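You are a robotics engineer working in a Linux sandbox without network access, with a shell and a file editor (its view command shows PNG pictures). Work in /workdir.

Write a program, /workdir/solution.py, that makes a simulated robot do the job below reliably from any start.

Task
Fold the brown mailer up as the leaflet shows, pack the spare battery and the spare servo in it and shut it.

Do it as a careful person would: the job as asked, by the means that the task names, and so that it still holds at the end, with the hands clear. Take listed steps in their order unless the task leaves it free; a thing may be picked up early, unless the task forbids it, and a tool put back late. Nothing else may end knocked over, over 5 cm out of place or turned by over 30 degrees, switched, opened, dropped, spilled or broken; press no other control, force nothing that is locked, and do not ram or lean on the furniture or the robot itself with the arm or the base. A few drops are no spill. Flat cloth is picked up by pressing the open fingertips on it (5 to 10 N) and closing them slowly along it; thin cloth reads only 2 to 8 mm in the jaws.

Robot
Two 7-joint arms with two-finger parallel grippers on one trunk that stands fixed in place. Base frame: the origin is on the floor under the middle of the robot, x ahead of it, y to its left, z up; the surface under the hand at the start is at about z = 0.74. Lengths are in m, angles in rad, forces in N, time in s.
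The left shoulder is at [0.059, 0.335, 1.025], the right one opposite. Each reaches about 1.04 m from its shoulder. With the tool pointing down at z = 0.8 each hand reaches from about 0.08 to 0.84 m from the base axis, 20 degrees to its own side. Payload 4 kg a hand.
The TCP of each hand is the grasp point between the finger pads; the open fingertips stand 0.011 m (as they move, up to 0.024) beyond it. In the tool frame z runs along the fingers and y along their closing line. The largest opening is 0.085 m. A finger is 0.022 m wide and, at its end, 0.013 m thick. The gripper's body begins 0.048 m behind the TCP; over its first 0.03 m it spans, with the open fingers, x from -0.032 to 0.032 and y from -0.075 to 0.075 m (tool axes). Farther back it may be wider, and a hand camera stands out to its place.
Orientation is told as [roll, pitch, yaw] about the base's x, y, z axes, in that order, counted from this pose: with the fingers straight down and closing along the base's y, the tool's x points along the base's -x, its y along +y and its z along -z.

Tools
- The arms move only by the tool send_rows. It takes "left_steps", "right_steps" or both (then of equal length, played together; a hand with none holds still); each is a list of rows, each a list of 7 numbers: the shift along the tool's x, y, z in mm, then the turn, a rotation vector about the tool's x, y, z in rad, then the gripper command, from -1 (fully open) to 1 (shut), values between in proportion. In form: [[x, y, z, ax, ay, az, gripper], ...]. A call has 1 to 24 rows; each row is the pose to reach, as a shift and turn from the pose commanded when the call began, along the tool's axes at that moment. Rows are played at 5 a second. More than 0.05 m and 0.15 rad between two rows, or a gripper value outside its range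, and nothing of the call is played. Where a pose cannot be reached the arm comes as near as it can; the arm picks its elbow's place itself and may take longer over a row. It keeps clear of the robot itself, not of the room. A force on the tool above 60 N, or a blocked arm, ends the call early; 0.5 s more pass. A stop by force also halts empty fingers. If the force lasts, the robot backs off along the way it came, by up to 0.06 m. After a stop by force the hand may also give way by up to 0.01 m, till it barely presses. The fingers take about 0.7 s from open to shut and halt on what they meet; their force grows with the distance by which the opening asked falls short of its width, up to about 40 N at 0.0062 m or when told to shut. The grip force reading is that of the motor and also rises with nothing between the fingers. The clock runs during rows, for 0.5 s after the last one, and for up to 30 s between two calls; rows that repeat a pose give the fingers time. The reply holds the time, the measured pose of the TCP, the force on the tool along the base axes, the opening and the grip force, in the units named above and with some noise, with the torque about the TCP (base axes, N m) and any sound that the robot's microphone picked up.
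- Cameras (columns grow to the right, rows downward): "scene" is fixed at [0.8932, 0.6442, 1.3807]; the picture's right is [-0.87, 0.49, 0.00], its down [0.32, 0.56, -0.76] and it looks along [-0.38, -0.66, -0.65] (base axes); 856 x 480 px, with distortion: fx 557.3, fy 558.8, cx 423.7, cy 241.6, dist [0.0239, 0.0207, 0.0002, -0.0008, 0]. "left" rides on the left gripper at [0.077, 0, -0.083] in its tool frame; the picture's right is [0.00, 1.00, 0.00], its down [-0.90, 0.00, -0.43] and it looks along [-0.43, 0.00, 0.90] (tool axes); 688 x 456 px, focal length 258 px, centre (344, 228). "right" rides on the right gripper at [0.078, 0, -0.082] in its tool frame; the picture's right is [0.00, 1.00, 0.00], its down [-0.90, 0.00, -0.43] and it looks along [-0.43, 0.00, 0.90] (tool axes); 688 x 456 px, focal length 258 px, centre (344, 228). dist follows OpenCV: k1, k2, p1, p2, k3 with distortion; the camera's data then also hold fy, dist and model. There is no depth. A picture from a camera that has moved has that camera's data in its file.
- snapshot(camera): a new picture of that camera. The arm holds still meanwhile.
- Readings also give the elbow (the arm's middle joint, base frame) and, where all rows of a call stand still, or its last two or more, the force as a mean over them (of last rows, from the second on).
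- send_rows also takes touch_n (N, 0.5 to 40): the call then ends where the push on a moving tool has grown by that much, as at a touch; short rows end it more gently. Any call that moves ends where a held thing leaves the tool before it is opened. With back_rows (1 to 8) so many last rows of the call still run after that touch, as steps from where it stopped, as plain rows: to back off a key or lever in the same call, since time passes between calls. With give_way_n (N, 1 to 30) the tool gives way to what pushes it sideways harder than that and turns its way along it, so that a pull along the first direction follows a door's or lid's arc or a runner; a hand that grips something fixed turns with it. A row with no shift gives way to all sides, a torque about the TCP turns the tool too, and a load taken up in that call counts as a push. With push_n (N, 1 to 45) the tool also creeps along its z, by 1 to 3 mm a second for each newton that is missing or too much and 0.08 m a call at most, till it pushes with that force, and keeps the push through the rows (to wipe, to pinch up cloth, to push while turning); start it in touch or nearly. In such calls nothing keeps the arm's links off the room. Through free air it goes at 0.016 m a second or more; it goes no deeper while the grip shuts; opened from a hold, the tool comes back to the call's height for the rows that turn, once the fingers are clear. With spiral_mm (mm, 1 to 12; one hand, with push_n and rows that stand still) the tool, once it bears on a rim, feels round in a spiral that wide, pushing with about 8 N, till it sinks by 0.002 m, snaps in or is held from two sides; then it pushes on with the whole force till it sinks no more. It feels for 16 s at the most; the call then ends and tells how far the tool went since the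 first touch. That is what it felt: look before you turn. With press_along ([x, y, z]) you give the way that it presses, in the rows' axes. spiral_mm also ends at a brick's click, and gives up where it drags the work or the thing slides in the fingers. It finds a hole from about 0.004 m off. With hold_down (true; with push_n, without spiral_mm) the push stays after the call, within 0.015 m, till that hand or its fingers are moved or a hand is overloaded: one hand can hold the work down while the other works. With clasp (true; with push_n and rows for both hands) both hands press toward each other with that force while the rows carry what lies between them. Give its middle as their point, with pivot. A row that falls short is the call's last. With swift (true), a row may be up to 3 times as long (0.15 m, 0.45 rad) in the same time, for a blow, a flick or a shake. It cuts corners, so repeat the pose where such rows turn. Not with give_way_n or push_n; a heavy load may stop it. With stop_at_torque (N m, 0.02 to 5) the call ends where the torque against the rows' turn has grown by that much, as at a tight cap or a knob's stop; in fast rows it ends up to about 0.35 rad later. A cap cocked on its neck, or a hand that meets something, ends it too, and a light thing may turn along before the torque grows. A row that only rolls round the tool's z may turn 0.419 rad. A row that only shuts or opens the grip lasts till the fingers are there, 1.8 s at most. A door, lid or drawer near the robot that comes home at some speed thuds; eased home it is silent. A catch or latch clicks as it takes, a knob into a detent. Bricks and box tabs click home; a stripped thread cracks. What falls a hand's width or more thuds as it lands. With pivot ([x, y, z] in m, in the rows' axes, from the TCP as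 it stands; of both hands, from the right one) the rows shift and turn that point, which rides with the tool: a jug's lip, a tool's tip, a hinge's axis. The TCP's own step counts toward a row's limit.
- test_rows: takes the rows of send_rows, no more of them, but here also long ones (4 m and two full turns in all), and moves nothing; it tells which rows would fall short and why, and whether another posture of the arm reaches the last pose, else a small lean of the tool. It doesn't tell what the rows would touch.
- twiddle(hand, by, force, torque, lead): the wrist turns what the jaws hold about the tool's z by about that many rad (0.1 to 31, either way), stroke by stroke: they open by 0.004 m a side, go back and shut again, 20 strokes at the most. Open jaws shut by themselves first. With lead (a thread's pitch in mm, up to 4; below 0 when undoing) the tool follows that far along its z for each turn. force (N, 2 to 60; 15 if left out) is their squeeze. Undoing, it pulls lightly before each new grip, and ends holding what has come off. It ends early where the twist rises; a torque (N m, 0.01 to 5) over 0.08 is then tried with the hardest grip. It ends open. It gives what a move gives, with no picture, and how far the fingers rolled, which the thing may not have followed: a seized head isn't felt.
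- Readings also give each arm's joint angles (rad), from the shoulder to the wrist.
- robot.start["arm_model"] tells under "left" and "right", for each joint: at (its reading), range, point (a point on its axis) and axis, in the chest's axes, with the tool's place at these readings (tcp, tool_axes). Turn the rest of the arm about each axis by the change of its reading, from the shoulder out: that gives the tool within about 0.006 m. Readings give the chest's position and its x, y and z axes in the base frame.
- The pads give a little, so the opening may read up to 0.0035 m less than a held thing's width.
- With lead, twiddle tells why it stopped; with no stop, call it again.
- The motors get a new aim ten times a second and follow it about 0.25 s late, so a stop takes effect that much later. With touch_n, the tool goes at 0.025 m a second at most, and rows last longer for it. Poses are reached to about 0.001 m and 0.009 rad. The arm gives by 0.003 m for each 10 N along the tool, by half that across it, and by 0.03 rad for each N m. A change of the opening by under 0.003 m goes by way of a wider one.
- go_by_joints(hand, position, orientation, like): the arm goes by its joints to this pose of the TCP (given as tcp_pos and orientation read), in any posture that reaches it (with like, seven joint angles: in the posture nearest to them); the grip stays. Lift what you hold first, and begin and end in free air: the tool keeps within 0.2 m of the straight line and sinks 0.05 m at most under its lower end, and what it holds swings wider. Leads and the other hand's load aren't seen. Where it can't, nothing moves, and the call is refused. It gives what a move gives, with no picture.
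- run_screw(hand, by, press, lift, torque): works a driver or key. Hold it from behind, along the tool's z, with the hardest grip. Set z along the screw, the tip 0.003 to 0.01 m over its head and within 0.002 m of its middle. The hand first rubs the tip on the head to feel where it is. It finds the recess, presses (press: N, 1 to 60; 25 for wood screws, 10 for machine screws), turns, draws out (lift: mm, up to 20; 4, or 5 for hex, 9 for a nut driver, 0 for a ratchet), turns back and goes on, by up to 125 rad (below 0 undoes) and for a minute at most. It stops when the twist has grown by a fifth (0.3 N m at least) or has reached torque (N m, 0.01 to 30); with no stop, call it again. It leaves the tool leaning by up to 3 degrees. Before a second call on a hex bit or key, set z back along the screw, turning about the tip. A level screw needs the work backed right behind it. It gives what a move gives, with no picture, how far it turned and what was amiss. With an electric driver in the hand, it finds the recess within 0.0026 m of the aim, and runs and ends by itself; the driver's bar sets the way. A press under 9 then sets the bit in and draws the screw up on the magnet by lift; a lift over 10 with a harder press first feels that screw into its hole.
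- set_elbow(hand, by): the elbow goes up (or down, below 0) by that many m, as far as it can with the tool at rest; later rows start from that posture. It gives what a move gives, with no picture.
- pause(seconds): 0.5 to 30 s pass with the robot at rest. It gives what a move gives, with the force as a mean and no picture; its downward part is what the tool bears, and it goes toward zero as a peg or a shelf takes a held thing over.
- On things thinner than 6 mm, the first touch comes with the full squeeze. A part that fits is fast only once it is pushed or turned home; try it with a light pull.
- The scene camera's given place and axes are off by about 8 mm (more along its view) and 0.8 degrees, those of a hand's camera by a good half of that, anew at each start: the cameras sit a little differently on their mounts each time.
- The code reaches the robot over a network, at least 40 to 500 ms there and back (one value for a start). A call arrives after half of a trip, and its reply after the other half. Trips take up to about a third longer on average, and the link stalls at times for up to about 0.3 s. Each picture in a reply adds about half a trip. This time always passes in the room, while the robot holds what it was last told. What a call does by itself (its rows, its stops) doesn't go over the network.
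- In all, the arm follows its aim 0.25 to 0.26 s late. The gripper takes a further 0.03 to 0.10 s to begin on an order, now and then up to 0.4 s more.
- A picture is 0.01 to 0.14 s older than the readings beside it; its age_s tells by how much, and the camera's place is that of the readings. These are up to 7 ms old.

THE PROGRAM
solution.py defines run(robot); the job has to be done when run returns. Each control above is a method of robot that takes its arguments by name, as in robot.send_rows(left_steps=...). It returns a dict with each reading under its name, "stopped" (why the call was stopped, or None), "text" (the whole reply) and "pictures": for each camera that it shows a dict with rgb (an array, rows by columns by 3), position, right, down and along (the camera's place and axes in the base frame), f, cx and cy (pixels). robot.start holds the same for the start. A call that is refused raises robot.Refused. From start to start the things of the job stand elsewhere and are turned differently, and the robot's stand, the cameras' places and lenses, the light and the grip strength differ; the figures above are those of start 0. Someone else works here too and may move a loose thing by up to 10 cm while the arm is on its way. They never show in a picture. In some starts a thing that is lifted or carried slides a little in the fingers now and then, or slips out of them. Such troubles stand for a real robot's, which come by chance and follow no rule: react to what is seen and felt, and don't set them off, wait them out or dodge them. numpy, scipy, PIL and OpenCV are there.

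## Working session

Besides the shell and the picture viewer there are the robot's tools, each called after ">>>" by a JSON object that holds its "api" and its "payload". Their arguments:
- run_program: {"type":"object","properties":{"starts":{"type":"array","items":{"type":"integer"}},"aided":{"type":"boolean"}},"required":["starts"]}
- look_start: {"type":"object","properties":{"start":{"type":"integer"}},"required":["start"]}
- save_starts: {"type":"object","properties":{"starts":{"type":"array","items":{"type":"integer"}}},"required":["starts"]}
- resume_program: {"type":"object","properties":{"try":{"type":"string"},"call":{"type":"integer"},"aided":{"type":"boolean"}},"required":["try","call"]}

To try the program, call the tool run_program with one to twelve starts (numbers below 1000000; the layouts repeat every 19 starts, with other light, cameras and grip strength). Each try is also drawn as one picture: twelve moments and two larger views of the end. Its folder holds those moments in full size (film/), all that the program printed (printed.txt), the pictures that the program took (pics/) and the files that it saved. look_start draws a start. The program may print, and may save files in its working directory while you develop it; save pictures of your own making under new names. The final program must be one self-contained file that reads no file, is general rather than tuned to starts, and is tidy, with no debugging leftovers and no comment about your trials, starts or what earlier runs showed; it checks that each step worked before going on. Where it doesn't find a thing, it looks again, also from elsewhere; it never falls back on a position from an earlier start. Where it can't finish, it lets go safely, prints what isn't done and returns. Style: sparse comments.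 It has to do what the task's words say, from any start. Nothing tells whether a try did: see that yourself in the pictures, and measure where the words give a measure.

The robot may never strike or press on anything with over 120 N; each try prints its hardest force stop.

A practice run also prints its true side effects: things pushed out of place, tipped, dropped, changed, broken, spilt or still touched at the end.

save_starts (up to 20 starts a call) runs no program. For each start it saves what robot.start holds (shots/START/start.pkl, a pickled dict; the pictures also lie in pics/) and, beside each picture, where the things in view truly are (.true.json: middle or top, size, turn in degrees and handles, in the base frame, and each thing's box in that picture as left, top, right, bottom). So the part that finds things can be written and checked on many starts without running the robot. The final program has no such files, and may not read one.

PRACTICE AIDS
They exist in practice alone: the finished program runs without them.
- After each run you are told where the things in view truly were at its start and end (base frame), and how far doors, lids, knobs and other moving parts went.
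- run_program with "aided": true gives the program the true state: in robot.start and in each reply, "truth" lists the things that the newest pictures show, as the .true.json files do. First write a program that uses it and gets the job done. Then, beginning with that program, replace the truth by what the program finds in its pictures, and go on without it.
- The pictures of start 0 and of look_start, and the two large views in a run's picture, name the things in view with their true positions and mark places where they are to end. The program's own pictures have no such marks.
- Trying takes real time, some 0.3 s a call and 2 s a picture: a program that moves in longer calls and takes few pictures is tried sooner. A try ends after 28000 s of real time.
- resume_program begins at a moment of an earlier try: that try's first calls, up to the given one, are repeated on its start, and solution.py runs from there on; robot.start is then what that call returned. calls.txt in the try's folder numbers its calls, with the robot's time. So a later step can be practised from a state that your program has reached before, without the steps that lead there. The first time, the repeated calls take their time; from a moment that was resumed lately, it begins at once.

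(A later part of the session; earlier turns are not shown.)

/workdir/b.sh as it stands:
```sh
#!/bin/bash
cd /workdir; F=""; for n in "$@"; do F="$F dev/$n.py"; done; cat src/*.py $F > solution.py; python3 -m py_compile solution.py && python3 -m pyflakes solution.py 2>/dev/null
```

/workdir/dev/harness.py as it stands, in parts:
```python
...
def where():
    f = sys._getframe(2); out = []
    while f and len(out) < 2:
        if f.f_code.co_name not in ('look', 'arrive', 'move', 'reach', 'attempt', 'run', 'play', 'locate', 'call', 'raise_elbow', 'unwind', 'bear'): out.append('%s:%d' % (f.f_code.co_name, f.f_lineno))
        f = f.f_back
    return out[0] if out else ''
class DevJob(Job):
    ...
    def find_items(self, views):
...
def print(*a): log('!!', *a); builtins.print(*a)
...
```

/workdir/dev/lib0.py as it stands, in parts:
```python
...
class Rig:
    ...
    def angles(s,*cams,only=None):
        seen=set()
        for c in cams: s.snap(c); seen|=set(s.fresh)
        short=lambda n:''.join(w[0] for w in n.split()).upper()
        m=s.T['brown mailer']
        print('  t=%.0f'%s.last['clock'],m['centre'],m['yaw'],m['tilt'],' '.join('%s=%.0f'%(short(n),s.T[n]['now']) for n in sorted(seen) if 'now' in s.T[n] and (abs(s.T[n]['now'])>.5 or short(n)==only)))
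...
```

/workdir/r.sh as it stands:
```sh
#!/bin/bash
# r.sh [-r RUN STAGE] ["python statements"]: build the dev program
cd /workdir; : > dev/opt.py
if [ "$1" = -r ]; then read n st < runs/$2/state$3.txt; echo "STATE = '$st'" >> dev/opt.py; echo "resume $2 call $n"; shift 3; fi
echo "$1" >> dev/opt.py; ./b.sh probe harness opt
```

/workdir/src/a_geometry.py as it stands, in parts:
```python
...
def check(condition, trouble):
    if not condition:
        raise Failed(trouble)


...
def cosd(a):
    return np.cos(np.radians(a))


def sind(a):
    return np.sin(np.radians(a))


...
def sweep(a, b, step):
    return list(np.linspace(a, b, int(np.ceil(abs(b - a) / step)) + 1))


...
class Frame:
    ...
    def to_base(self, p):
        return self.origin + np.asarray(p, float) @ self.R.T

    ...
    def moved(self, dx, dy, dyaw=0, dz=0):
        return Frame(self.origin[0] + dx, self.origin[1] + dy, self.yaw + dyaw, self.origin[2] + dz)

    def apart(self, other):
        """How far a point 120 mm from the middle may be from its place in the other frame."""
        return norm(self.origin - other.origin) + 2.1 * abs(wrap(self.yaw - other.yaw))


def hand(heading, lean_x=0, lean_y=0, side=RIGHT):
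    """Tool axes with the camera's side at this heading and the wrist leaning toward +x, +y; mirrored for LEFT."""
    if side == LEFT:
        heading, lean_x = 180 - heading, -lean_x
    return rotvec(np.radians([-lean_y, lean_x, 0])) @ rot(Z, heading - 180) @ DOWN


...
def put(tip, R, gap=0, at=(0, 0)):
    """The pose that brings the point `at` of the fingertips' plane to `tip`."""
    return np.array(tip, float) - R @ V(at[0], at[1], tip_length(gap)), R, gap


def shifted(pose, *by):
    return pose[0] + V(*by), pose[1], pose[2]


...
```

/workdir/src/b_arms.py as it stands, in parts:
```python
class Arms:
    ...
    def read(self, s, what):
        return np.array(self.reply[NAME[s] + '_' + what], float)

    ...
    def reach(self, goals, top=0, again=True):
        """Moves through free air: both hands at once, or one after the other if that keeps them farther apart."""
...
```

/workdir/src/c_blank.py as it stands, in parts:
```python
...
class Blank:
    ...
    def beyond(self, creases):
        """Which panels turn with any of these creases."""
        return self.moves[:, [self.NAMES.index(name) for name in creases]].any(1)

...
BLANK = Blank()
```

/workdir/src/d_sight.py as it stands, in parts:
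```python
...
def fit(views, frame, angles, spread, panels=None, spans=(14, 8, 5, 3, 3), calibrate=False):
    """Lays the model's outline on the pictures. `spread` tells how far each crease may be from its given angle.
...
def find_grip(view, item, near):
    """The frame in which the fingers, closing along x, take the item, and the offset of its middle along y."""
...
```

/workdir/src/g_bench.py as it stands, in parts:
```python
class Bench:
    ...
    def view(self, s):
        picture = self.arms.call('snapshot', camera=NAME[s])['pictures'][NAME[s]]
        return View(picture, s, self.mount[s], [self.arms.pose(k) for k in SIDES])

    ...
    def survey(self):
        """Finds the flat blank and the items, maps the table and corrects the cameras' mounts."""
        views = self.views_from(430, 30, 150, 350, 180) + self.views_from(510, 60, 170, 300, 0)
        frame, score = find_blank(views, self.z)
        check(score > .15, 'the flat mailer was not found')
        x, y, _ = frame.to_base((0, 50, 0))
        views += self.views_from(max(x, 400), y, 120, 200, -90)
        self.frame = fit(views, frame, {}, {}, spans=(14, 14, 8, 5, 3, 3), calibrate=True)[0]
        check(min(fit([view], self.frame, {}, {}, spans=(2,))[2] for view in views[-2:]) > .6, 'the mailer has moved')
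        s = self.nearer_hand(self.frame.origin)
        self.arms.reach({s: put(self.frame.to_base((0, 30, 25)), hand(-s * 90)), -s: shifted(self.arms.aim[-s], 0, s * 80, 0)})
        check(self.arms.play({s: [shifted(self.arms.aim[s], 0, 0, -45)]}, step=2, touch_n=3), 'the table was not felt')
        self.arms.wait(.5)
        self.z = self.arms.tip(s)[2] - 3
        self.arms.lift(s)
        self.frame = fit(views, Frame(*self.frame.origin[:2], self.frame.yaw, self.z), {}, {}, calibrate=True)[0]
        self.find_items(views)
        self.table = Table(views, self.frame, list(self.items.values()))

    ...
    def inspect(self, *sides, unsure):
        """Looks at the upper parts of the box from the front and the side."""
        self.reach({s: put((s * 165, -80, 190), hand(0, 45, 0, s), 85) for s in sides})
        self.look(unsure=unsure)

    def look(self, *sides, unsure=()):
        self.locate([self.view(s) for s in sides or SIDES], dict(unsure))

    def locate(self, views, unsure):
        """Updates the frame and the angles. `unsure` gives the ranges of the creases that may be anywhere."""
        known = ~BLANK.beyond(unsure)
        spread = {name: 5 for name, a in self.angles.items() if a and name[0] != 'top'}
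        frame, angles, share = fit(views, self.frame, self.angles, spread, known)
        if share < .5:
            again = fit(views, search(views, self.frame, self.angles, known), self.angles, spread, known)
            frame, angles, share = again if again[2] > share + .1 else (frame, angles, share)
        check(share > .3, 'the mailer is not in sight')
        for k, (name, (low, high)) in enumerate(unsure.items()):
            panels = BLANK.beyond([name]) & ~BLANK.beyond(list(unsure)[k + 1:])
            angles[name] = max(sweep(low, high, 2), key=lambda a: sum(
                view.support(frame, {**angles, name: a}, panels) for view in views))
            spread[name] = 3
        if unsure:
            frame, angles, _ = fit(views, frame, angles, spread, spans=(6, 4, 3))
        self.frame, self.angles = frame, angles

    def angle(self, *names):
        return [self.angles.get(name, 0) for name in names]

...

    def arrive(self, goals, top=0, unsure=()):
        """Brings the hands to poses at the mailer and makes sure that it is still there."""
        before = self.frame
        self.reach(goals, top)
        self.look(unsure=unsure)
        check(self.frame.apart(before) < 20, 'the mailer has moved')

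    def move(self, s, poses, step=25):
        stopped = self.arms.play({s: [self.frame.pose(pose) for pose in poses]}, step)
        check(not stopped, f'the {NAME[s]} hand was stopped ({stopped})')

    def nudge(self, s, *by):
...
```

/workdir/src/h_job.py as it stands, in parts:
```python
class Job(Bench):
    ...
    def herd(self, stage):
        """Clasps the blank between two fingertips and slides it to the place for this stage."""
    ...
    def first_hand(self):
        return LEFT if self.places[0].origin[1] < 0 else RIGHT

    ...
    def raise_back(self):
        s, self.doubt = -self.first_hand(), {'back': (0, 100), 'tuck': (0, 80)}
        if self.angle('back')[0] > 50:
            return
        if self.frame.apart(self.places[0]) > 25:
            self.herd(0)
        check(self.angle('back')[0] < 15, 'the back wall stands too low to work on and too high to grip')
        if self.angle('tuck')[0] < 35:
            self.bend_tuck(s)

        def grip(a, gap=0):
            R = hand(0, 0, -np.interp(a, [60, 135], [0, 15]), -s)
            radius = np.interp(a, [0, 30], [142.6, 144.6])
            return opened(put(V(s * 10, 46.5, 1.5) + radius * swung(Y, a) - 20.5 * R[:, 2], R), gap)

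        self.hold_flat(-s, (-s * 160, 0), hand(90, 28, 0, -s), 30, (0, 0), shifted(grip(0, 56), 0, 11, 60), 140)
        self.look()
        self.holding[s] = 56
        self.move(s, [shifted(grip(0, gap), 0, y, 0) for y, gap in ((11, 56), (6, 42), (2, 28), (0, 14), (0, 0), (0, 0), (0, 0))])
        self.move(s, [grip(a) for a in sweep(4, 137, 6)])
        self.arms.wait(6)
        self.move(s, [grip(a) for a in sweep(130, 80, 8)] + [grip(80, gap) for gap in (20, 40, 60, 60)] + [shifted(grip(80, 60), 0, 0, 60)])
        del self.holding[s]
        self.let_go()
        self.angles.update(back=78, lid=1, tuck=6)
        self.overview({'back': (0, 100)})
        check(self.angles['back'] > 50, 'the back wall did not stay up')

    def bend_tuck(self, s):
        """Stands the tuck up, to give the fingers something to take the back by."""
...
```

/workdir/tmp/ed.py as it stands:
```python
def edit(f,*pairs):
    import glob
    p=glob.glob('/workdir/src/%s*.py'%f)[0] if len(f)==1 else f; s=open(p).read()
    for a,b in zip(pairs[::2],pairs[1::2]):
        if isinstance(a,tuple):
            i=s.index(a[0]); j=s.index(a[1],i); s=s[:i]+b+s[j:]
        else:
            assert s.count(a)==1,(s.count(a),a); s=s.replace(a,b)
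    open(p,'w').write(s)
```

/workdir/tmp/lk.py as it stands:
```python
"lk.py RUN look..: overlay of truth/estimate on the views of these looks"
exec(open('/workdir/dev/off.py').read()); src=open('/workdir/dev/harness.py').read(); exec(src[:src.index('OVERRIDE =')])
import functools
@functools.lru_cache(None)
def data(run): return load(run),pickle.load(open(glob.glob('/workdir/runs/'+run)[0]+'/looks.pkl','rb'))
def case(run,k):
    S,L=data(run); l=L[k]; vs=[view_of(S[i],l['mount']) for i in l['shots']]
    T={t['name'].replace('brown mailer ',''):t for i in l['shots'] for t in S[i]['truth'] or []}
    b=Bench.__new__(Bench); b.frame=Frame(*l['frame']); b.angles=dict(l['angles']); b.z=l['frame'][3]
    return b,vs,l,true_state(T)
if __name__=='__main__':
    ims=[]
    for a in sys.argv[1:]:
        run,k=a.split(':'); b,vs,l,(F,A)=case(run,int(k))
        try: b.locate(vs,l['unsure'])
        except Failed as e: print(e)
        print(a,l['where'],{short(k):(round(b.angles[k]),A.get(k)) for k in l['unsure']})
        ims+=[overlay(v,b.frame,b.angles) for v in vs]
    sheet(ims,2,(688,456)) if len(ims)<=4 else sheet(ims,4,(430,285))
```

View /workdir/tmp/a.png

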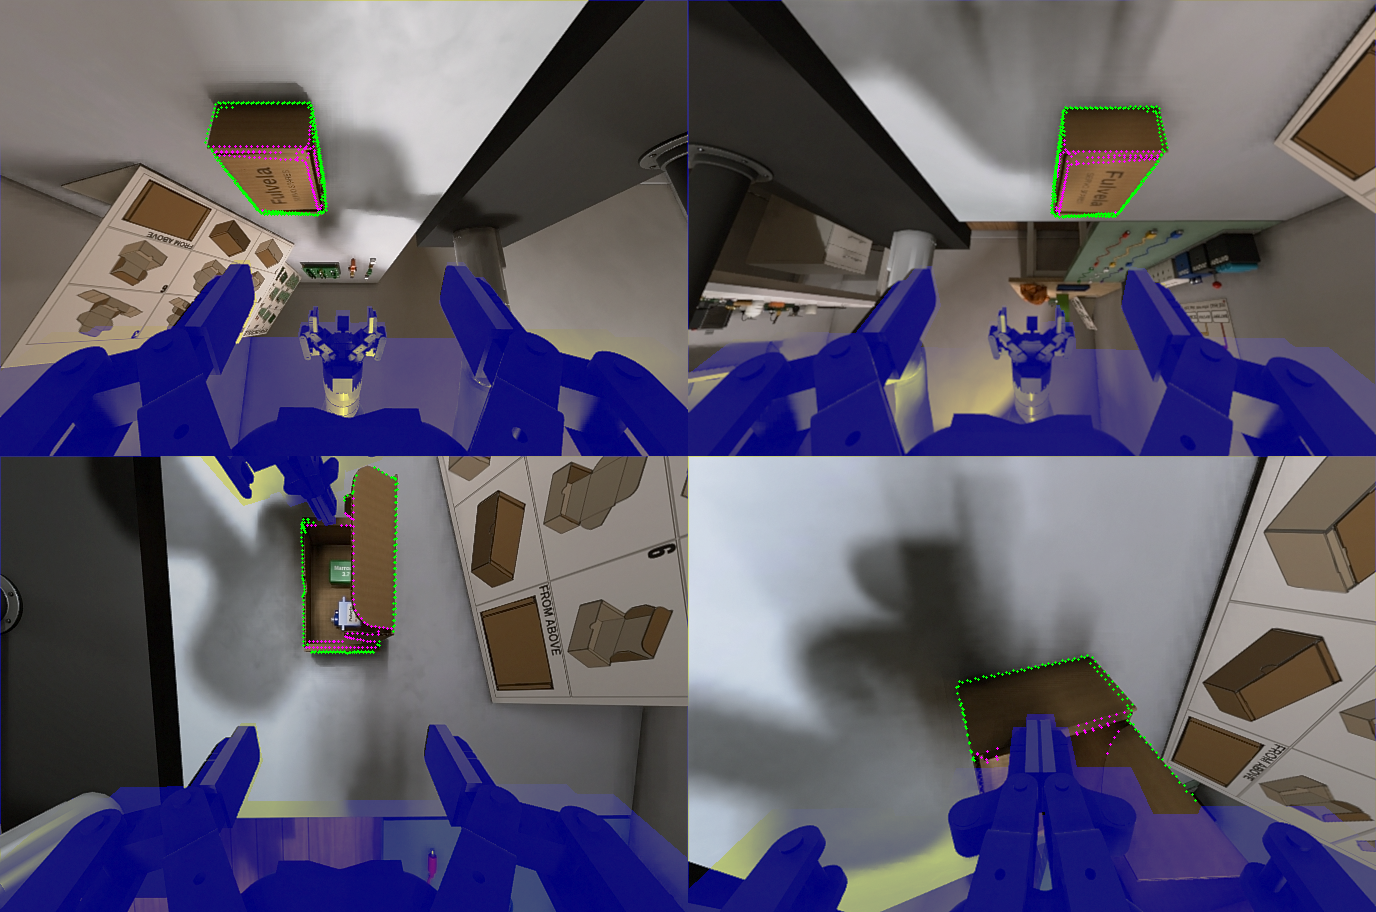

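```bash
cd /workdir/tmp; python3 - <<'E'
from ed import edit
edit('h','''        self.inspect(s, unsure=self.doubt)
        check(self.angles['wing', s]''','''        self.reach({s: put((s * 100, -110, 200), hand(180, 0, 0, s), 85)})
        self.look(unsure=self.doubt)
        check(self.angles['wing', s]''',
'''        views = [self.view(k) for k in (s, -s)]
        self.locate(views, {})
        found = find_grip(views[0], item, self.frame.to_base((0, 0, 15)))
''','''        self.look(-s)
        found = find_grip(self.view(s), item, self.frame.to_base((0, 0, 15)))
''')
E
cat > se.py <<'E'
__name__='x'
exec(open('/workdir/tmp/lk.py').read())
rng=np.random.default_rng(int(sys.argv[2]) if len(sys.argv)>2 else 0); run=sys.argv[1]; L=data(run)[1]; out=[]
for k,l in enumerate(L):
    w=l['where'].split(':')[0]
    if w not in ('overview','herd','hold_flat','hold_front','hold_rim','pack','peer_in'): continue
    b,vs,l,(F,A)=case(run,k)
    if not F: continue
    d=rng.uniform(15,100); a=rng.uniform(0,360); t=rng.uniform(-30,30)*(rng.random()<.6)
    b.frame=b.frame.moved(d*cosd(a),d*sind(a),t); t0=time.time(); bad=''
    try: b.locate(vs,l['unsure'])
    except Failed as e: bad='FAILED'
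    e=b.frame.apart(F); out.append(e<5)
    if e>5: print(run,k,w,'moved %.0f turn %.0f -> err %.0f'%(d,t,e),bad,'%.1fs'%(time.time()-t0))
print(run,sum(out),len(out))
E
(python3 se.py 059_start21 & python3 se.py 059_start9 1; wait; python3 se.py 059_start22 2 & python3 se.py 059_start26 3; wait)
```

```text
059_start21 25 hold_front moved 40 turn -0 -> err 38  0.1s
059_start21 50 pack moved 56 turn 0 -> err 62  0.1s
059_start21 31 33
059_start9 53 peer_in moved 37 turn 12 -> err 23  0.2s
059_start9 35 36
059_start22 53 peer_in moved 54 turn 0 -> err 14  1.9s
059_start22 34 35
059_start26 49 pack moved 62 turn -0 -> err 63  0.1s
059_start26 34 35
```

```bash
cd /workdir/tmp; cat > sh.py <<'E'
__name__='x'
exec(open('/workdir/tmp/lk.py').read())
import collections
D=collections.defaultdict(list)
for run in sys.argv[1:]:
  for k,l in enumerate(data(run)[1]):
    b,vs,l,(F,A)=case(run,k); known=~BLANK.beyond(l['unsure']); spread={n:5 for n,a in b.angles.items() if a and n[0]!='top'}
    D[l['where'].split(':')[0]+'%d'%len(vs)].append(round(fit(vs,b.frame,b.angles,spread,known)[2],2))
for k,v in D.items(): v=np.sort(v); print(k,len(v),*v[:4],'med',v[len(v)//2])
E
python3 sh.py 059_start{9,18,21,22,25,26}
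```

```text
overview2 53 0.55 0.65 0.72 0.75 med 0.93
herd2 26 0.64 0.68 0.75 0.77 med 0.89
hold_flat2 18 0.68 0.78 0.84 0.86 med 0.9
raise_front2 18 0.61 0.66 0.69 0.72 med 0.85
bend_tuck2 18 0.73 0.74 0.78 0.79 med 0.85
raise_back2 6 0.71 0.82 0.83 0.86 med 0.86
hold_front2 56 0.71 0.75 0.76 0.79 med 0.88
fold_ear2 24 0.82 0.83 0.84 0.87 med 0.9
roll_side2 12 0.75 0.8 0.8 0.81 med 0.85
raise_side2 36 0.53 0.58 0.59 0.59 med 0.71
iron2 12 0.62 0.67 0.7 0.74 med 0.82
hold_back2 12 0.69 0.7 0.71 0.72 med 0.76
lock2 12 0.55 0.56 0.57 0.6 med 0.7
pack1 11 0.87 0.88 0.89 0.91 med 0.91
peer_in2 11 0.64 0.67 0.8 0.82 med 0.87
hold_rim2 30 0.6 0.6 0.66 0.66 med 0.77
inspect2 20 0.6 0.66 0.69 0.71 med 0.76
```

```bash
cd /workdir/tmp; python3 - <<'E'
from ed import edit
edit('g','''        if share < .5:
''','''        if share < (.5 if self.holding else .8) or frame.apart(self.frame) > 8:
''','again[2] > share + .1','again[2] > share + .07',
'''        self.find_items(views)
        self.table''','''        self.arrive({})
        self.find_items(views)
        self.table''',
'''        self.reach(goals, top)
        self.look(unsure=unsure)
        check(self.frame.apart(before) < 20, 'the mailer has moved')
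''','''        self.reach(goals, top)
        self.confirm()

    def confirm(self):
        before = self.frame
        self.look()
        check(self.frame.apart(before) < 20, 'the mailer has moved')
''','''def arrive(self, goals, top=0, unsure=()):
        """Brings the hands to poses at the mailer and makes sure that it is still there."""
        before = self.frame
''','''def arrive(self, goals, top=0):
        """Brings the hands to poses at the mailer and makes sure that it is still there."""
''','self.arrive({})','self.confirm()')
edit('h',("        s, self.doubt = -self.first_hand()","        def grip(a"),'''        s, self.doubt = -self.first_hand(), {'back': (0, 100), 'tuck': (0, 80)}
        back, tuck = self.angle('back', 'tuck')
        if back > 50:
            return
        if back < 15 and self.frame.apart(self.places[0]) > 25:
            self.herd(0)
        if back < 15 and tuck < 35:
            self.bend_tuck(s)

''',"shifted(grip(0, 56), 0, 11, 60), 140)","shifted(grip(back, 56), 0, 11, 60), 140)",
"[shifted(grip(0, gap), 0, y, 0)","[shifted(grip(back, gap), 0, y, 0)","sweep(4, 137, 6)","sweep(back + 4, 137, 6)")
edit('/workdir/dev/harness.py',"('look', 'arrive',","('look', 'confirm', 'arrive',")
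edit('/workdir/tmp/lk.py',"b.angles=dict(l['angles']);","b.angles=dict(l['angles']); b.holding={};")
E
grep -n "arrive(.*unsure" ../src/*.py; (python3 se.py 059_start21 & python3 se.py 059_start26 3; wait); cd ..; ./r.sh "OVERRIDE=False"
```

```text
059_start21 33 33
059_start26 35 35
```

>>> {"api": "run_program", "payload": {"starts": [38,39,42,43,46,48,49,50,51,52,53,55], "aided": true}}

```text
start 38: the program crashed; ended at 41 s after 22 calls; force stops 0; side effects: none; picture: runs/060_start38/film.png
truly, at the start (base frame, m): brown mailer middle [0.591, 0.149, 0.741], turned -142.0 degrees; spare battery middle [0.586, -0.105, 0.748], turned 123.0 degrees; brown mailer inside top [0.593, 0.146, 0.743], turned -142.0 degrees; spare servo middle [0.492, -0.068, 0.749], turned 160.0 degrees; brown mailer front wall middle [0.547, 0.207, 0.741], turned to 0.0 degrees (shut 90.0, open 0.0); brown mailer right front ear middle [0.472, 0.148, 0.741], turned to -0.0 degrees (shut 90.0, open 0.0); brown mailer left front ear middle [0.623, 0.264, 0.741], turned to -0.0 degrees (shut 90.0, open 0.0); brown mailer right lid wing middle [0.611, -0.017, 0.741], turned to 0.0 degrees (shut 90.0, open 0.0); brown mailer right outer wall middle [0.508, 0.085, 0.741], turned to -0.0 degrees (shut 90.0, open 0.0); brown mailer right wall top middle [0.484, 0.067, 0.741], turned to -0.0 degrees (shut 90.0, open 0.0); red plug middle [0.446, -0.38, 0.746], turned -45.0 degrees; brown mailer left outer wall middle [0.674, 0.214, 0.741], turned to -0.0 degrees (shut 90.0, open 0.0); brown mailer right back ear middle [0.559, 0.035, 0.741], turned to 0.0 degrees (shut 90.0, open 0.0); brown mailer right inner wall middle [0.461, 0.05, 0.741], turned to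 -0.0 degrees (shut 90.0, open 0.0); brown mailer left wall top middle [0.698, 0.232, 0.741], turned to -0.0 degrees (shut 90.0, open 0.0); yellow plug middle [0.489, -0.42, 0.746], turned -45.0 degrees
truly, at the end (base frame, m): brown mailer middle [0.591, 0.149, 0.742], turned -142.0 degrees; spare battery middle [0.586, -0.105, 0.748], turned 123.0 degrees; brown mailer inside top [0.594, 0.146, 0.743], turned -142.0 degrees; spare servo middle [0.492, -0.068, 0.749], turned 160.0 degrees; brown mailer right lid wing middle [0.611, -0.017, 0.742], turned to -0.0 degrees (shut 90.0, open 0.0); brown mailer tuck flap middle [0.72, -0.019, 0.742], turned to -0.0 degrees (shut 90.0, open 0.0); brown mailer right back ear middle [0.56, 0.035, 0.742], turned to 0.0 degrees (shut 90.0, open 0.0); brown mailer lid middle [0.679, 0.035, 0.742], turned to -0.0 degrees (shut 90.0, open 0.0); mailer leaflet middle [0.858, -0.168, 0.873], turned -129.0 degrees; brown mailer right inner wall middle [0.461, 0.05, 0.742], turned to -0.0 degrees (shut 90.0, open 0.0); brown mailer right wall top middle [0.484, 0.067, 0.742], turned to -0.0 degrees (shut 90.0, open 0.0); brown mailer back wall middle [0.636, 0.091, 0.742], turned to 0.0 degrees (shut 90.0, open 0.0); brown mailer right outer wall middle [0.508, 0.085, 0.742], turned to 0.0 degrees (shut 90.0, open 0.0); brown mailer left lid wing middle [0.747, 0.087, 0.742], turned to -0.0 degrees (shut 90.0, open 0.0); brown mailer right front ear middle [0.472, 0.148, 0.742], turned to -0.0 degrees (shut 90.0, open 0.0); brown mailer front wall middle [0.547, 0.207, 0.742], turned to -0.0 degrees (shut 90.0, open 0.0)
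truly, parts that move: brown mailer front wall turns from 90 (shut) to 0 (open) degrees: 0 at the start, 0 to 0 on the way, -0 at the end; brown mailer right front ear turns from 90 (shut) to 0 (open) degrees: -0 at the start, -0 to -0 on the way, -0 at the end; brown mailer left front ear turns from 90 (shut) to 0 (open) degrees: -0 at the start, -0 to -0 on the way, -0 at the end; brown mailer right lid wing turns from 90 (shut) to 0 (open) degrees: 0 at the start, 0 to 0 on the way, -0 at the end; brown mailer right outer wall turns from 90 (shut) to 0 (open) degrees: -0 at the start, -0 to -0 on the way, 0 at the end; brown mailer right wall top turns from 90 (shut) to 0 (open) degrees: -0 at the start, -0 to -0 on the way, -0 at the end; brown mailer left outer wall turns from 90 (shut) to 0 (open) degrees: -0 at the start, -0 to -0 on the way, 0 at the end; brown mailer right back ear turns from 90 (shut) to 0 (open) degrees: 0 at the start, 0 to 0 on the way, 0 at the end
Traceback (most recent call last):
  File "solution.py", line 1651, in run
    while stages and job.attempt(*stages[0]): stages.pop(0)
                     ~~~~~~~~~~~^^^^^^^^^^^^
  File "solution.py", line 1626, in attempt
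    ok = Job.attempt(self, name, stage, *args)
  File "solution.py", line 1513, in attempt
    stage(*args)
    ~~~~~^^^^^^^
  File "solution.py", line 1208, in raise_front
    self.herd(0)
    ~~~~~~~~~^^^
  File "solution.py", line 1147, in herd
    if self.clear_way(self.table.grown(taken, 6)):
       ~~~~~~~~~~~~~~^^^^^^^^^^^^^^^^^^^^^^^^^^^^
  File "solution.py", line 1129, in clear_way
    s, pose, _ = self.sight(item)
                 ~~~~~~~~~~^^^^^^
  File "solution.py", line 1093, in sight
    return s, *min(ways, key=lambda way: max(self.table.crowding(way[0]), 1) + near * max(8 - self.room_at(way[0]), 0))
               ~~~^^^^^^^^^^^^^^^^^^^^^^^^^^^^^^^^^^^^^^^^^^^^^^^^^^^^^^^^^^^^^^^^^^^^^^^^^^^^^^^^^^^^^^^^^^^^^^^^^^^^^
  File "solution.py", line 1093, in <lambda>
    return s, *min(ways, key=lambda way: max(self.table.crowding(way[0]), 1) + near * max(8 - self.room_at(way[0]), 0))
                                                                                              ~~~~~~~~~~~~^^^^^^^^
  File "solution.py", line 996, in room_at
    return min(clearance(shifted(pose, *-pose[1][:, 2] * d), card[card[:, 2] > self.z + 8]) for d in (0, 40, 80, 120))
  File "solution.py", line 996, in <genexpr>
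    return min(clearance(shifted(pose, *-pose[1][:, 2] * d), card[card[:, 2] > self.z + 8]) for d in (0, 40, 80, 120))
               ~~~~~~~~~^^^^^^^^^^^^^^^^^^^^^^^^^^^^^^^^^^^^^^^^^^^^^^^^^^^^^^^^^^^^^^^^^^^
  File "solution.py", line 153, in clearance
    return np.maximum(boxes.min(1) - local, local - boxes.max(1)).max(2).min()
           ~~~~~~~~~~~~~~~~~~~~~~~~~~~~~~~~~~~~~~~~~~~~~~~~~~~~~~~~~~~~~~~~~^^
ValueError: zero-size array to reduction operation minimum which has no identity

start 39: the program crashed; ended at 53 s after 24 calls; force stops 0; side effects: none; picture: runs/060_start39/film.png
truly, at the start (base frame, m): brown mailer middle [0.347, 0.021, 0.741], turned -122.0 degrees; spare battery middle [0.392, -0.21, 0.748], turned -49.0 degrees; brown mailer inside top [0.35, 0.019, 0.743], turned -122.0 degrees; spare servo middle [0.307, -0.291, 0.749], turned -175.0 degrees; brown mailer left back ear middle [0.458, 0.064, 0.741], turned to 0.0 degrees (shut 90.0, open 0.0); brown mailer left inner wall middle [0.434, 0.16, 0.741], turned to -0.0 degrees (shut 90.0, open 0.0); brown mailer left wall top middle [0.419, 0.136, 0.741], turned to -0.0 degrees (shut 90.0, open 0.0); brown mailer left lid wing middle [0.515, 0.017, 0.741], turned to 0.0 degrees (shut 90.0, open 0.0); red plug middle [0.584, -0.453, 0.746], turned 0.0 degrees; brown mailer left outer wall middle [0.403, 0.11, 0.741], turned to -0.0 degrees (shut 90.0, open 0.0); yellow plug middle [0.643, -0.451, 0.746], turned 0.0 degrees; mailer leaflet middle [0.739, -0.023, 0.873], turned -87.0 degrees; brown mailer back wall middle [0.409, -0.018, 0.741], turned to -0.0 degrees (shut 90.0, open 0.0); brown mailer lid middle [0.469, -0.056, 0.741], turned to -0.0 degrees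 (shut 90.0, open 0.0); brown mailer left front ear middle [0.337, 0.14, 0.741], turned to -0.0 degrees (shut 90.0, open 0.0); blue plug middle [0.703, -0.451, 0.746], turned 0.0 degrees
truly, at the end (base frame, m): brown mailer middle [0.347, 0.021, 0.742], turned -122.0 degrees; spare battery middle [0.392, -0.21, 0.748], turned -49.0 degrees; brown mailer inside top [0.35, 0.019, 0.743], turned -122.0 degrees; spare servo middle [0.307, -0.291, 0.749], turned -175.0 degrees; brown mailer right lid wing middle [0.423, -0.128, 0.742], turned to -0.0 degrees (shut 90.0, open 0.0); brown mailer right back ear middle [0.357, -0.097, 0.742], turned to 0.0 degrees (shut 90.0, open 0.0); brown mailer right inner wall middle [0.26, -0.117, 0.742], turned to -0.0 degrees (shut 90.0, open 0.0); brown mailer tuck flap middle [0.526, -0.092, 0.742], turned to -0.0 degrees (shut 90.0, open 0.0); brown mailer right wall top middle [0.275, -0.093, 0.742], turned to -0.0 degrees (shut 90.0, open 0.0); brown mailer lid middle [0.469, -0.056, 0.742], turned to -0.0 degrees (shut 90.0, open 0.0); brown mailer right outer wall middle [0.291, -0.067, 0.742], turned to 0.0 degrees (shut 90.0, open 0.0); brown mailer back wall middle [0.409, -0.018, 0.742], turned to 0.0 degrees (shut 90.0, open 0.0); red plug middle [0.584, -0.453, 0.746], turned 0.0 degrees; brown mailer right front ear middle [0.236, -0.021, 0.742], turned to 0.0 degrees (shut 90.0, open 0.0); brown mailer left lid wing middle [0.515, 0.017, 0.742], turned to -0.0 degrees (shut 90.0, open 0.0); brown mailer left inner wall middle [0.434, 0.16, 0.742], turned to -0.0 degrees (shut 90.0, open 0.0)
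truly, parts that move: brown mailer left back ear turns from 90 (shut) to 0 (open) degrees: 0 at the start, 0 to 0 on the way, 0 at the end; brown mailer left inner wall turns from 90 (shut) to 0 (open) degrees: -0 at the start, -0 to -0 on the way, -0 at the end; brown mailer left wall top turns from 90 (shut) to 0 (open) degrees: -0 at the start, -0 to -0 on the way, -0 at the end; brown mailer left lid wing turns from 90 (shut) to 0 (open) degrees: 0 at the start, 0 to 0 on the way, -0 at the end; brown mailer left outer wall turns from 90 (shut) to 0 (open) degrees: -0 at the start, -0 to -0 on the way, 0 at the end; brown mailer back wall turns from 90 (shut) to 0 (open) degrees: -0 at the start, -0 to -0 on the way, 0 at the end; brown mailer lid turns from 90 (shut) to 0 (open) degrees: -0 at the start, -0 to -0 on the way, -0 at the end; brown mailer left front ear turns from 90 (shut) to 0 (open) degrees: -0 at the start, -0 to -0 on the way, -0 at the end
Traceback (most recent call last):
  File "solution.py", line 1651, in run
    while stages and job.attempt(*stages[0]): stages.pop(0)
                     ~~~~~~~~~~~^^^^^^^^^^^^
  File "solution.py", line 1626, in attempt
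    ok = Job.attempt(self, name, stage, *args)
  File "solution.py", line 1513, in attempt
    stage(*args)
    ~~~~~^^^^^^^
  File "solution.py", line 1208, in raise_front
    self.herd(0)
    ~~~~~~~~~^^^
  File "solution.py", line 1147, in herd
    if self.clear_way(self.table.grown(taken, 6)):
       ~~~~~~~~~~~~~~^^^^^^^^^^^^^^^^^^^^^^^^^^^^
  File "solution.py", line 1129, in clear_way
    s, pose, _ = self.sight(item)
                 ~~~~~~~~~~^^^^^^
  File "solution.py", line 1093, in sight
    return s, *min(ways, key=lambda way: max(self.table.crowding(way[0]), 1) + near * max(8 - self.room_at(way[0]), 0))
               ~~~^^^^^^^^^^^^^^^^^^^^^^^^^^^^^^^^^^^^^^^^^^^^^^^^^^^^^^^^^^^^^^^^^^^^^^^^^^^^^^^^^^^^^^^^^^^^^^^^^^^^^
  File "solution.py", line 1093, in <lambda>
    return s, *min(ways, key=lambda way: max(self.table.crowding(way[0]), 1) + near * max(8 - self.room_at(way[0]), 0))
                                                                                              ~~~~~~~~~~~~^^^^^^^^
  File "solution.py", line 996, in room_at
    return min(clearance(shifted(pose, *-pose[1][:, 2] * d), card[card[:, 2] > self.z + 8]) for d in (0, 40, 80, 120))
  File "solution.py", line 996, in <genexpr>
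    return min(clearance(shifted(pose, *-pose[1][:, 2] * d), card[card[:, 2] > self.z + 8]) for d in (0, 40, 80, 120))
               ~~~~~~~~~^^^^^^^^^^^^^^^^^^^^^^^^^^^^^^^^^^^^^^^^^^^^^^^^^^^^^^^^^^^^^^^^^^^
  File "solution.py", line 153, in clearance
    return np.maximum(boxes.min(1) - local, local - boxes.max(1)).max(2).min()
           ~~~~~~~~~~~~~~~~~~~~~~~~~~~~~~~~~~~~~~~~~~~~~~~~~~~~~~~~~~~~~~~~~^^
ValueError: zero-size array to reduction operation minimum which has no identity

start 42: the program crashed; ended at 42 s after 22 calls; force stops 0; side effects: none; picture: runs/060_start42/film.png
truly, at the start (base frame, m): brown mailer middle [0.303, 0.11, 0.741], turned -65.0 degrees; spare battery middle [0.462, -0.087, 0.748], turned -65.0 degrees; brown mailer inside top [0.306, 0.111, 0.743], turned -65.0 degrees; spare servo middle [0.471, -0.178, 0.749], turned -15.0 degrees; brown mailer tuck flap middle [0.494, 0.2, 0.741], turned to -0.0 degrees (shut 90.0, open 0.0); red plug middle [0.584, -0.303, 0.746], turned 0.0 degrees; brown mailer left lid wing middle [0.397, 0.249, 0.741], turned to 0.0 degrees (shut 90.0, open 0.0); brown mailer lid middle [0.433, 0.171, 0.741], turned to -0.0 degrees (shut 90.0, open 0.0); yellow plug middle [0.643, -0.301, 0.746], turned 0.0 degrees; brown mailer left back ear middle [0.327, 0.226, 0.741], turned to 0.0 degrees (shut 90.0, open 0.0); brown mailer back wall middle [0.369, 0.141, 0.741], turned to -0.0 degrees (shut 90.0, open 0.0); mailer leaflet middle [0.736, 0.174, 0.873], turned -79.0 degrees; brown mailer right lid wing middle [0.47, 0.094, 0.741], turned to 0.0 degrees (shut 90.0, open 0.0); brown mailer right inner wall middle [0.373, -0.038, 0.741], turned to -0.0 degrees (shut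 90.0, open 0.0); blue plug middle [0.703, -0.301, 0.746], turned 0.0 degrees; brown mailer right wall top middle [0.36, -0.012, 0.741], turned to -0.0 degrees (shut 90.0, open 0.0)
truly, at the end (base frame, m): brown mailer middle [0.303, 0.11, 0.742], turned -65.0 degrees; spare battery middle [0.462, -0.087, 0.748], turned -65.0 degrees; brown mailer inside top [0.306, 0.111, 0.743], turned -65.0 degrees; spare servo middle [0.471, -0.178, 0.749], turned -15.0 degrees; red plug middle [0.584, -0.303, 0.746], turned 0.0 degrees; yellow plug middle [0.643, -0.301, 0.746], turned 0.0 degrees; brown mailer right inner wall middle [0.373, -0.038, 0.742], turned to -0.0 degrees (shut 90.0, open 0.0); blue plug middle [0.703, -0.301, 0.746], turned 0.0 degrees; brown mailer right wall top middle [0.36, -0.012, 0.742], turned to -0.0 degrees (shut 90.0, open 0.0); brown mailer right outer wall middle [0.348, 0.015, 0.742], turned to 0.0 degrees (shut 90.0, open 0.0); brown mailer left lid wing middle [0.397, 0.249, 0.742], turned to -0.0 degrees (shut 90.0, open 0.0); brown mailer right back ear middle [0.408, 0.055, 0.742], turned to 0.0 degrees (shut 90.0, open 0.0); brown mailer tuck flap middle [0.494, 0.2, 0.742], turned to -0.0 degrees (shut 90.0, open 0.0); brown mailer lid middle [0.433, 0.171, 0.742], turned to -0.0 degrees (shut 90.0, open 0.0); brown mailer right front ear middle [0.279, -0.007, 0.742], turned to -0.0 degrees (shut 90.0, open 0.0); brown mailer left back ear middle [0.327, 0.226, 0.742], turned to 0.0 degrees (shut 90.0, open 0.0)
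truly, parts that move: brown mailer tuck flap turns from 90 (shut) to 0 (open) degrees: -0 at the start, -0 to -0 on the way, -0 at the end; brown mailer left lid wing turns from 90 (shut) to 0 (open) degrees: 0 at the start, 0 to 0 on the way, -0 at the end; brown mailer lid turns from 90 (shut) to 0 (open) degrees: -0 at the start, -0 to -0 on the way, -0 at the end; brown mailer left back ear turns from 90 (shut) to 0 (open) degrees: 0 at the start, 0 to 0 on the way, 0 at the end; brown mailer back wall turns from 90 (shut) to 0 (open) degrees: -0 at the start, -0 to -0 on the way, 0 at the end; brown mailer right lid wing turns from 90 (shut) to 0 (open) degrees: 0 at the start, 0 to 0 on the way, -0 at the end; brown mailer right inner wall turns from 90 (shut) to 0 (open) degrees: -0 at the start, -0 to -0 on the way, -0 at the end; brown mailer right wall top turns from 90 (shut) to 0 (open) degrees: -0 at the start, -0 to -0 on the way, -0 at the end
Traceback (most recent call last):
  File "solution.py", line 1651, in run
    while stages and job.attempt(*stages[0]): stages.pop(0)
                     ~~~~~~~~~~~^^^^^^^^^^^^
  File "solution.py", line 1626, in attempt
    ok = Job.attempt(self, name, stage, *args)
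  File "solution.py", line 1513, in attempt
    stage(*args)
    ~~~~~^^^^^^^
  File "solution.py", line 1208, in raise_front
    self.herd(0)
    ~~~~~~~~~^^^
  File "solution.py", line 1147, in herd
    if self.clear_way(self.table.grown(taken, 6)):
       ~~~~~~~~~~~~~~^^^^^^^^^^^^^^^^^^^^^^^^^^^^
  File "solution.py", line 1129, in clear_way
    s, pose, _ = self.sight(item)
                 ~~~~~~~~~~^^^^^^
  File "solution.py", line 1093, in sight
    return s, *min(ways, key=lambda way: max(self.table.crowding(way[0]), 1) + near * max(8 - self.room_at(way[0]), 0))
               ~~~^^^^^^^^^^^^^^^^^^^^^^^^^^^^^^^^^^^^^^^^^^^^^^^^^^^^^^^^^^^^^^^^^^^^^^^^^^^^^^^^^^^^^^^^^^^^^^^^^^^^^
  File "solution.py", line 1093, in <lambda>
    return s, *min(ways, key=lambda way: max(self.table.crowding(way[0]), 1) + near * max(8 - self.room_at(way[0]), 0))
                                                                                              ~~~~~~~~~~~~^^^^^^^^
  File "solution.py", line 996, in room_at
    return min(clearance(shifted(pose, *-pose[1][:, 2] * d), card[card[:, 2] > self.z + 8]) for d in (0, 40, 80, 120))
  File "solution.py", line 996, in <genexpr>
    return min(clearance(shifted(pose, *-pose[1][:, 2] * d), card[card[:, 2] > self.z + 8]) for d in (0, 40, 80, 120))
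               ~~~~~~~~~^^^^^^^^^^^^^^^^^^^^^^^^^^^^^^^^^^^^^^^^^^^^^^^^^^^^^^^^^^^^^^^^^^^
  File "solution.py", line 153, in clearance
    return np.maximum(boxes.min(1) - local, local - boxes.max(1)).max(2).min()
           ~~~~~~~~~~~~~~~~~~~~~~~~~~~~~~~~~~~~~~~~~~~~~~~~~~~~~~~~~~~~~~~~~^^
ValueError: zero-size array to reduction operation minimum which has no identity

start 43: the program crashed; ended at 38 s after 22 calls; force stops 0; side effects: none; picture: runs/060_start43/film.png
truly, at the start (base frame, m): brown mailer middle [0.46, 0.119, 0.741], turned 46.0 degrees; spare battery middle [0.513, -0.066, 0.748], turned -126.0 degrees; brown mailer inside top [0.457, 0.122, 0.743], turned 46.0 degrees; spare servo middle [0.374, -0.11, 0.749], turned -179.0 degrees; brown mailer right back ear middle [0.475, 0.237, 0.741], turned to 0.0 degrees (shut 90.0, open 0.0); brown mailer right outer wall middle [0.533, 0.194, 0.741], turned to -0.0 degrees (shut 90.0, open 0.0); brown mailer right wall top middle [0.554, 0.216, 0.741], turned to -0.0 degrees (shut 90.0, open 0.0); brown mailer right lid wing middle [0.416, 0.281, 0.741], turned to 0.0 degrees (shut 90.0, open 0.0); brown mailer right inner wall middle [0.574, 0.236, 0.741], turned to -0.0 degrees (shut 90.0, open 0.0); brown mailer back wall middle [0.407, 0.17, 0.741], turned to -0.0 degrees (shut 90.0, open 0.0); brown mailer lid middle [0.356, 0.22, 0.741], turned to -0.0 degrees (shut 90.0, open 0.0); brown mailer right front ear middle [0.577, 0.137, 0.741], turned to -0.0 degrees (shut 90.0, open 0.0); brown mailer front wall middle [0.512, 0.068, 0.741], turned to 0.0 degrees (shut 90.0, open 0.0); brown mailer tuck flap middle [0.308, 0.267, 0.741], turned to -0.0 degrees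 (shut 90.0, open 0.0); brown mailer left front ear middle [0.445, 0.001, 0.741], turned to -0.0 degrees (shut 90.0, open 0.0); brown mailer left back ear middle [0.342, 0.101, 0.741], turned to 0.0 degrees (shut 90.0, open 0.0)
truly, at the end (base frame, m): brown mailer middle [0.46, 0.119, 0.742], turned 46.0 degrees; spare battery middle [0.513, -0.066, 0.748], turned -126.0 degrees; brown mailer inside top [0.457, 0.122, 0.743], turned 46.0 degrees; spare servo middle [0.374, -0.11, 0.749], turned -179.0 degrees; brown mailer left front ear middle [0.445, 0.001, 0.742], turned to -0.0 degrees (shut 90.0, open 0.0); brown mailer front wall middle [0.512, 0.068, 0.742], turned to 0.0 degrees (shut 90.0, open 0.0); brown mailer left outer wall middle [0.386, 0.044, 0.742], turned to 0.0 degrees (shut 90.0, open 0.0); brown mailer left wall top middle [0.366, 0.022, 0.742], turned to -0.0 degrees (shut 90.0, open 0.0); brown mailer left inner wall middle [0.345, 0.002, 0.742], turned to -0.0 degrees (shut 90.0, open 0.0); brown mailer right front ear middle [0.577, 0.137, 0.742], turned to -0.0 degrees (shut 90.0, open 0.0); brown mailer left back ear middle [0.342, 0.101, 0.742], turned to 0.0 degrees (shut 90.0, open 0.0); brown mailer right lid wing middle [0.416, 0.281, 0.742], turned to -0.0 degrees (shut 90.0, open 0.0); brown mailer right back ear middle [0.475, 0.237, 0.742], turned to 0.0 degrees (shut 90.0, open 0.0); brown mailer lid middle [0.356, 0.22, 0.742], turned to -0.0 degrees (shut 90.0, open 0.0); red plug middle [0.684, -0.353, 0.746], turned 0.0 degrees; brown mailer back wall middle [0.407, 0.17, 0.742], turned to 0.0 degrees (shut 90.0, open 0.0)
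truly, parts that move: brown mailer right back ear turns from 90 (shut) to 0 (open) degrees: 0 at the start, 0 to 0 on the way, 0 at the end; brown mailer right outer wall turns from 90 (shut) to 0 (open) degrees: -0 at the start, -0 to -0 on the way, 0 at the end; brown mailer right wall top turns from 90 (shut) to 0 (open) degrees: -0 at the start, -0 to -0 on the way, -0 at the end; brown mailer right lid wing turns from 90 (shut) to 0 (open) degrees: 0 at the start, 0 to 0 on the way, -0 at the end; brown mailer right inner wall turns from 90 (shut) to 0 (open) degrees: -0 at the start, -0 to -0 on the way, -0 at the end; brown mailer back wall turns from 90 (shut) to 0 (open) degrees: -0 at the start, -0 to -0 on the way, 0 at the end; brown mailer lid turns from 90 (shut) to 0 (open) degrees: -0 at the start, -0 to -0 on the way, -0 at the end; brown mailer right front ear turns from 90 (shut) to 0 (open) degrees: -0 at the start, -0 to -0 on the way, -0 at the end
Traceback (most recent call last):
  File "solution.py", line 1651, in run
    while stages and job.attempt(*stages[0]): stages.pop(0)
                     ~~~~~~~~~~~^^^^^^^^^^^^
  File "solution.py", line 1626, in attempt
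    ok = Job.attempt(self, name, stage, *args)
  File "solution.py", line 1513, in attempt
    stage(*args)
    ~~~~~^^^^^^^
  File "solution.py", line 1208, in raise_front
    self.herd(0)
    ~~~~~~~~~^^^
  File "solution.py", line 1147, in herd
    if self.clear_way(self.table.grown(taken, 6)):
       ~~~~~~~~~~~~~~^^^^^^^^^^^^^^^^^^^^^^^^^^^^
  File "solution.py", line 1129, in clear_way
    s, pose, _ = self.sight(item)
                 ~~~~~~~~~~^^^^^^
  File "solution.py", line 1093, in sight
    return s, *min(ways, key=lambda way: max(self.table.crowding(way[0]), 1) + near * max(8 - self.room_at(way[0]), 0))
               ~~~^^^^^^^^^^^^^^^^^^^^^^^^^^^^^^^^^^^^^^^^^^^^^^^^^^^^^^^^^^^^^^^^^^^^^^^^^^^^^^^^^^^^^^^^^^^^^^^^^^^^^
  File "solution.py", line 1093, in <lambda>
    return s, *min(ways, key=lambda way: max(self.table.crowding(way[0]), 1) + near * max(8 - self.room_at(way[0]), 0))
                                                                                              ~~~~~~~~~~~~^^^^^^^^
  File "solution.py", line 996, in room_at
    return min(clearance(shifted(pose, *-pose[1][:, 2] * d), card[card[:, 2] > self.z + 8]) for d in (0, 40, 80, 120))
  File "solution.py", line 996, in <genexpr>
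    return min(clearance(shifted(pose, *-pose[1][:, 2] * d), card[card[:, 2] > self.z + 8]) for d in (0, 40, 80, 120))
               ~~~~~~~~~^^^^^^^^^^^^^^^^^^^^^^^^^^^^^^^^^^^^^^^^^^^^^^^^^^^^^^^^^^^^^^^^^^^
  File "solution.py", line 153, in clearance
    return np.maximum(boxes.min(1) - local, local - boxes.max(1)).max(2).min()
           ~~~~~~~~~~~~~~~~~~~~~~~~~~~~~~~~~~~~~~~~~~~~~~~~~~~~~~~~~~~~~~~~~^^
ValueError: zero-size array to reduction operation minimum which has no identity

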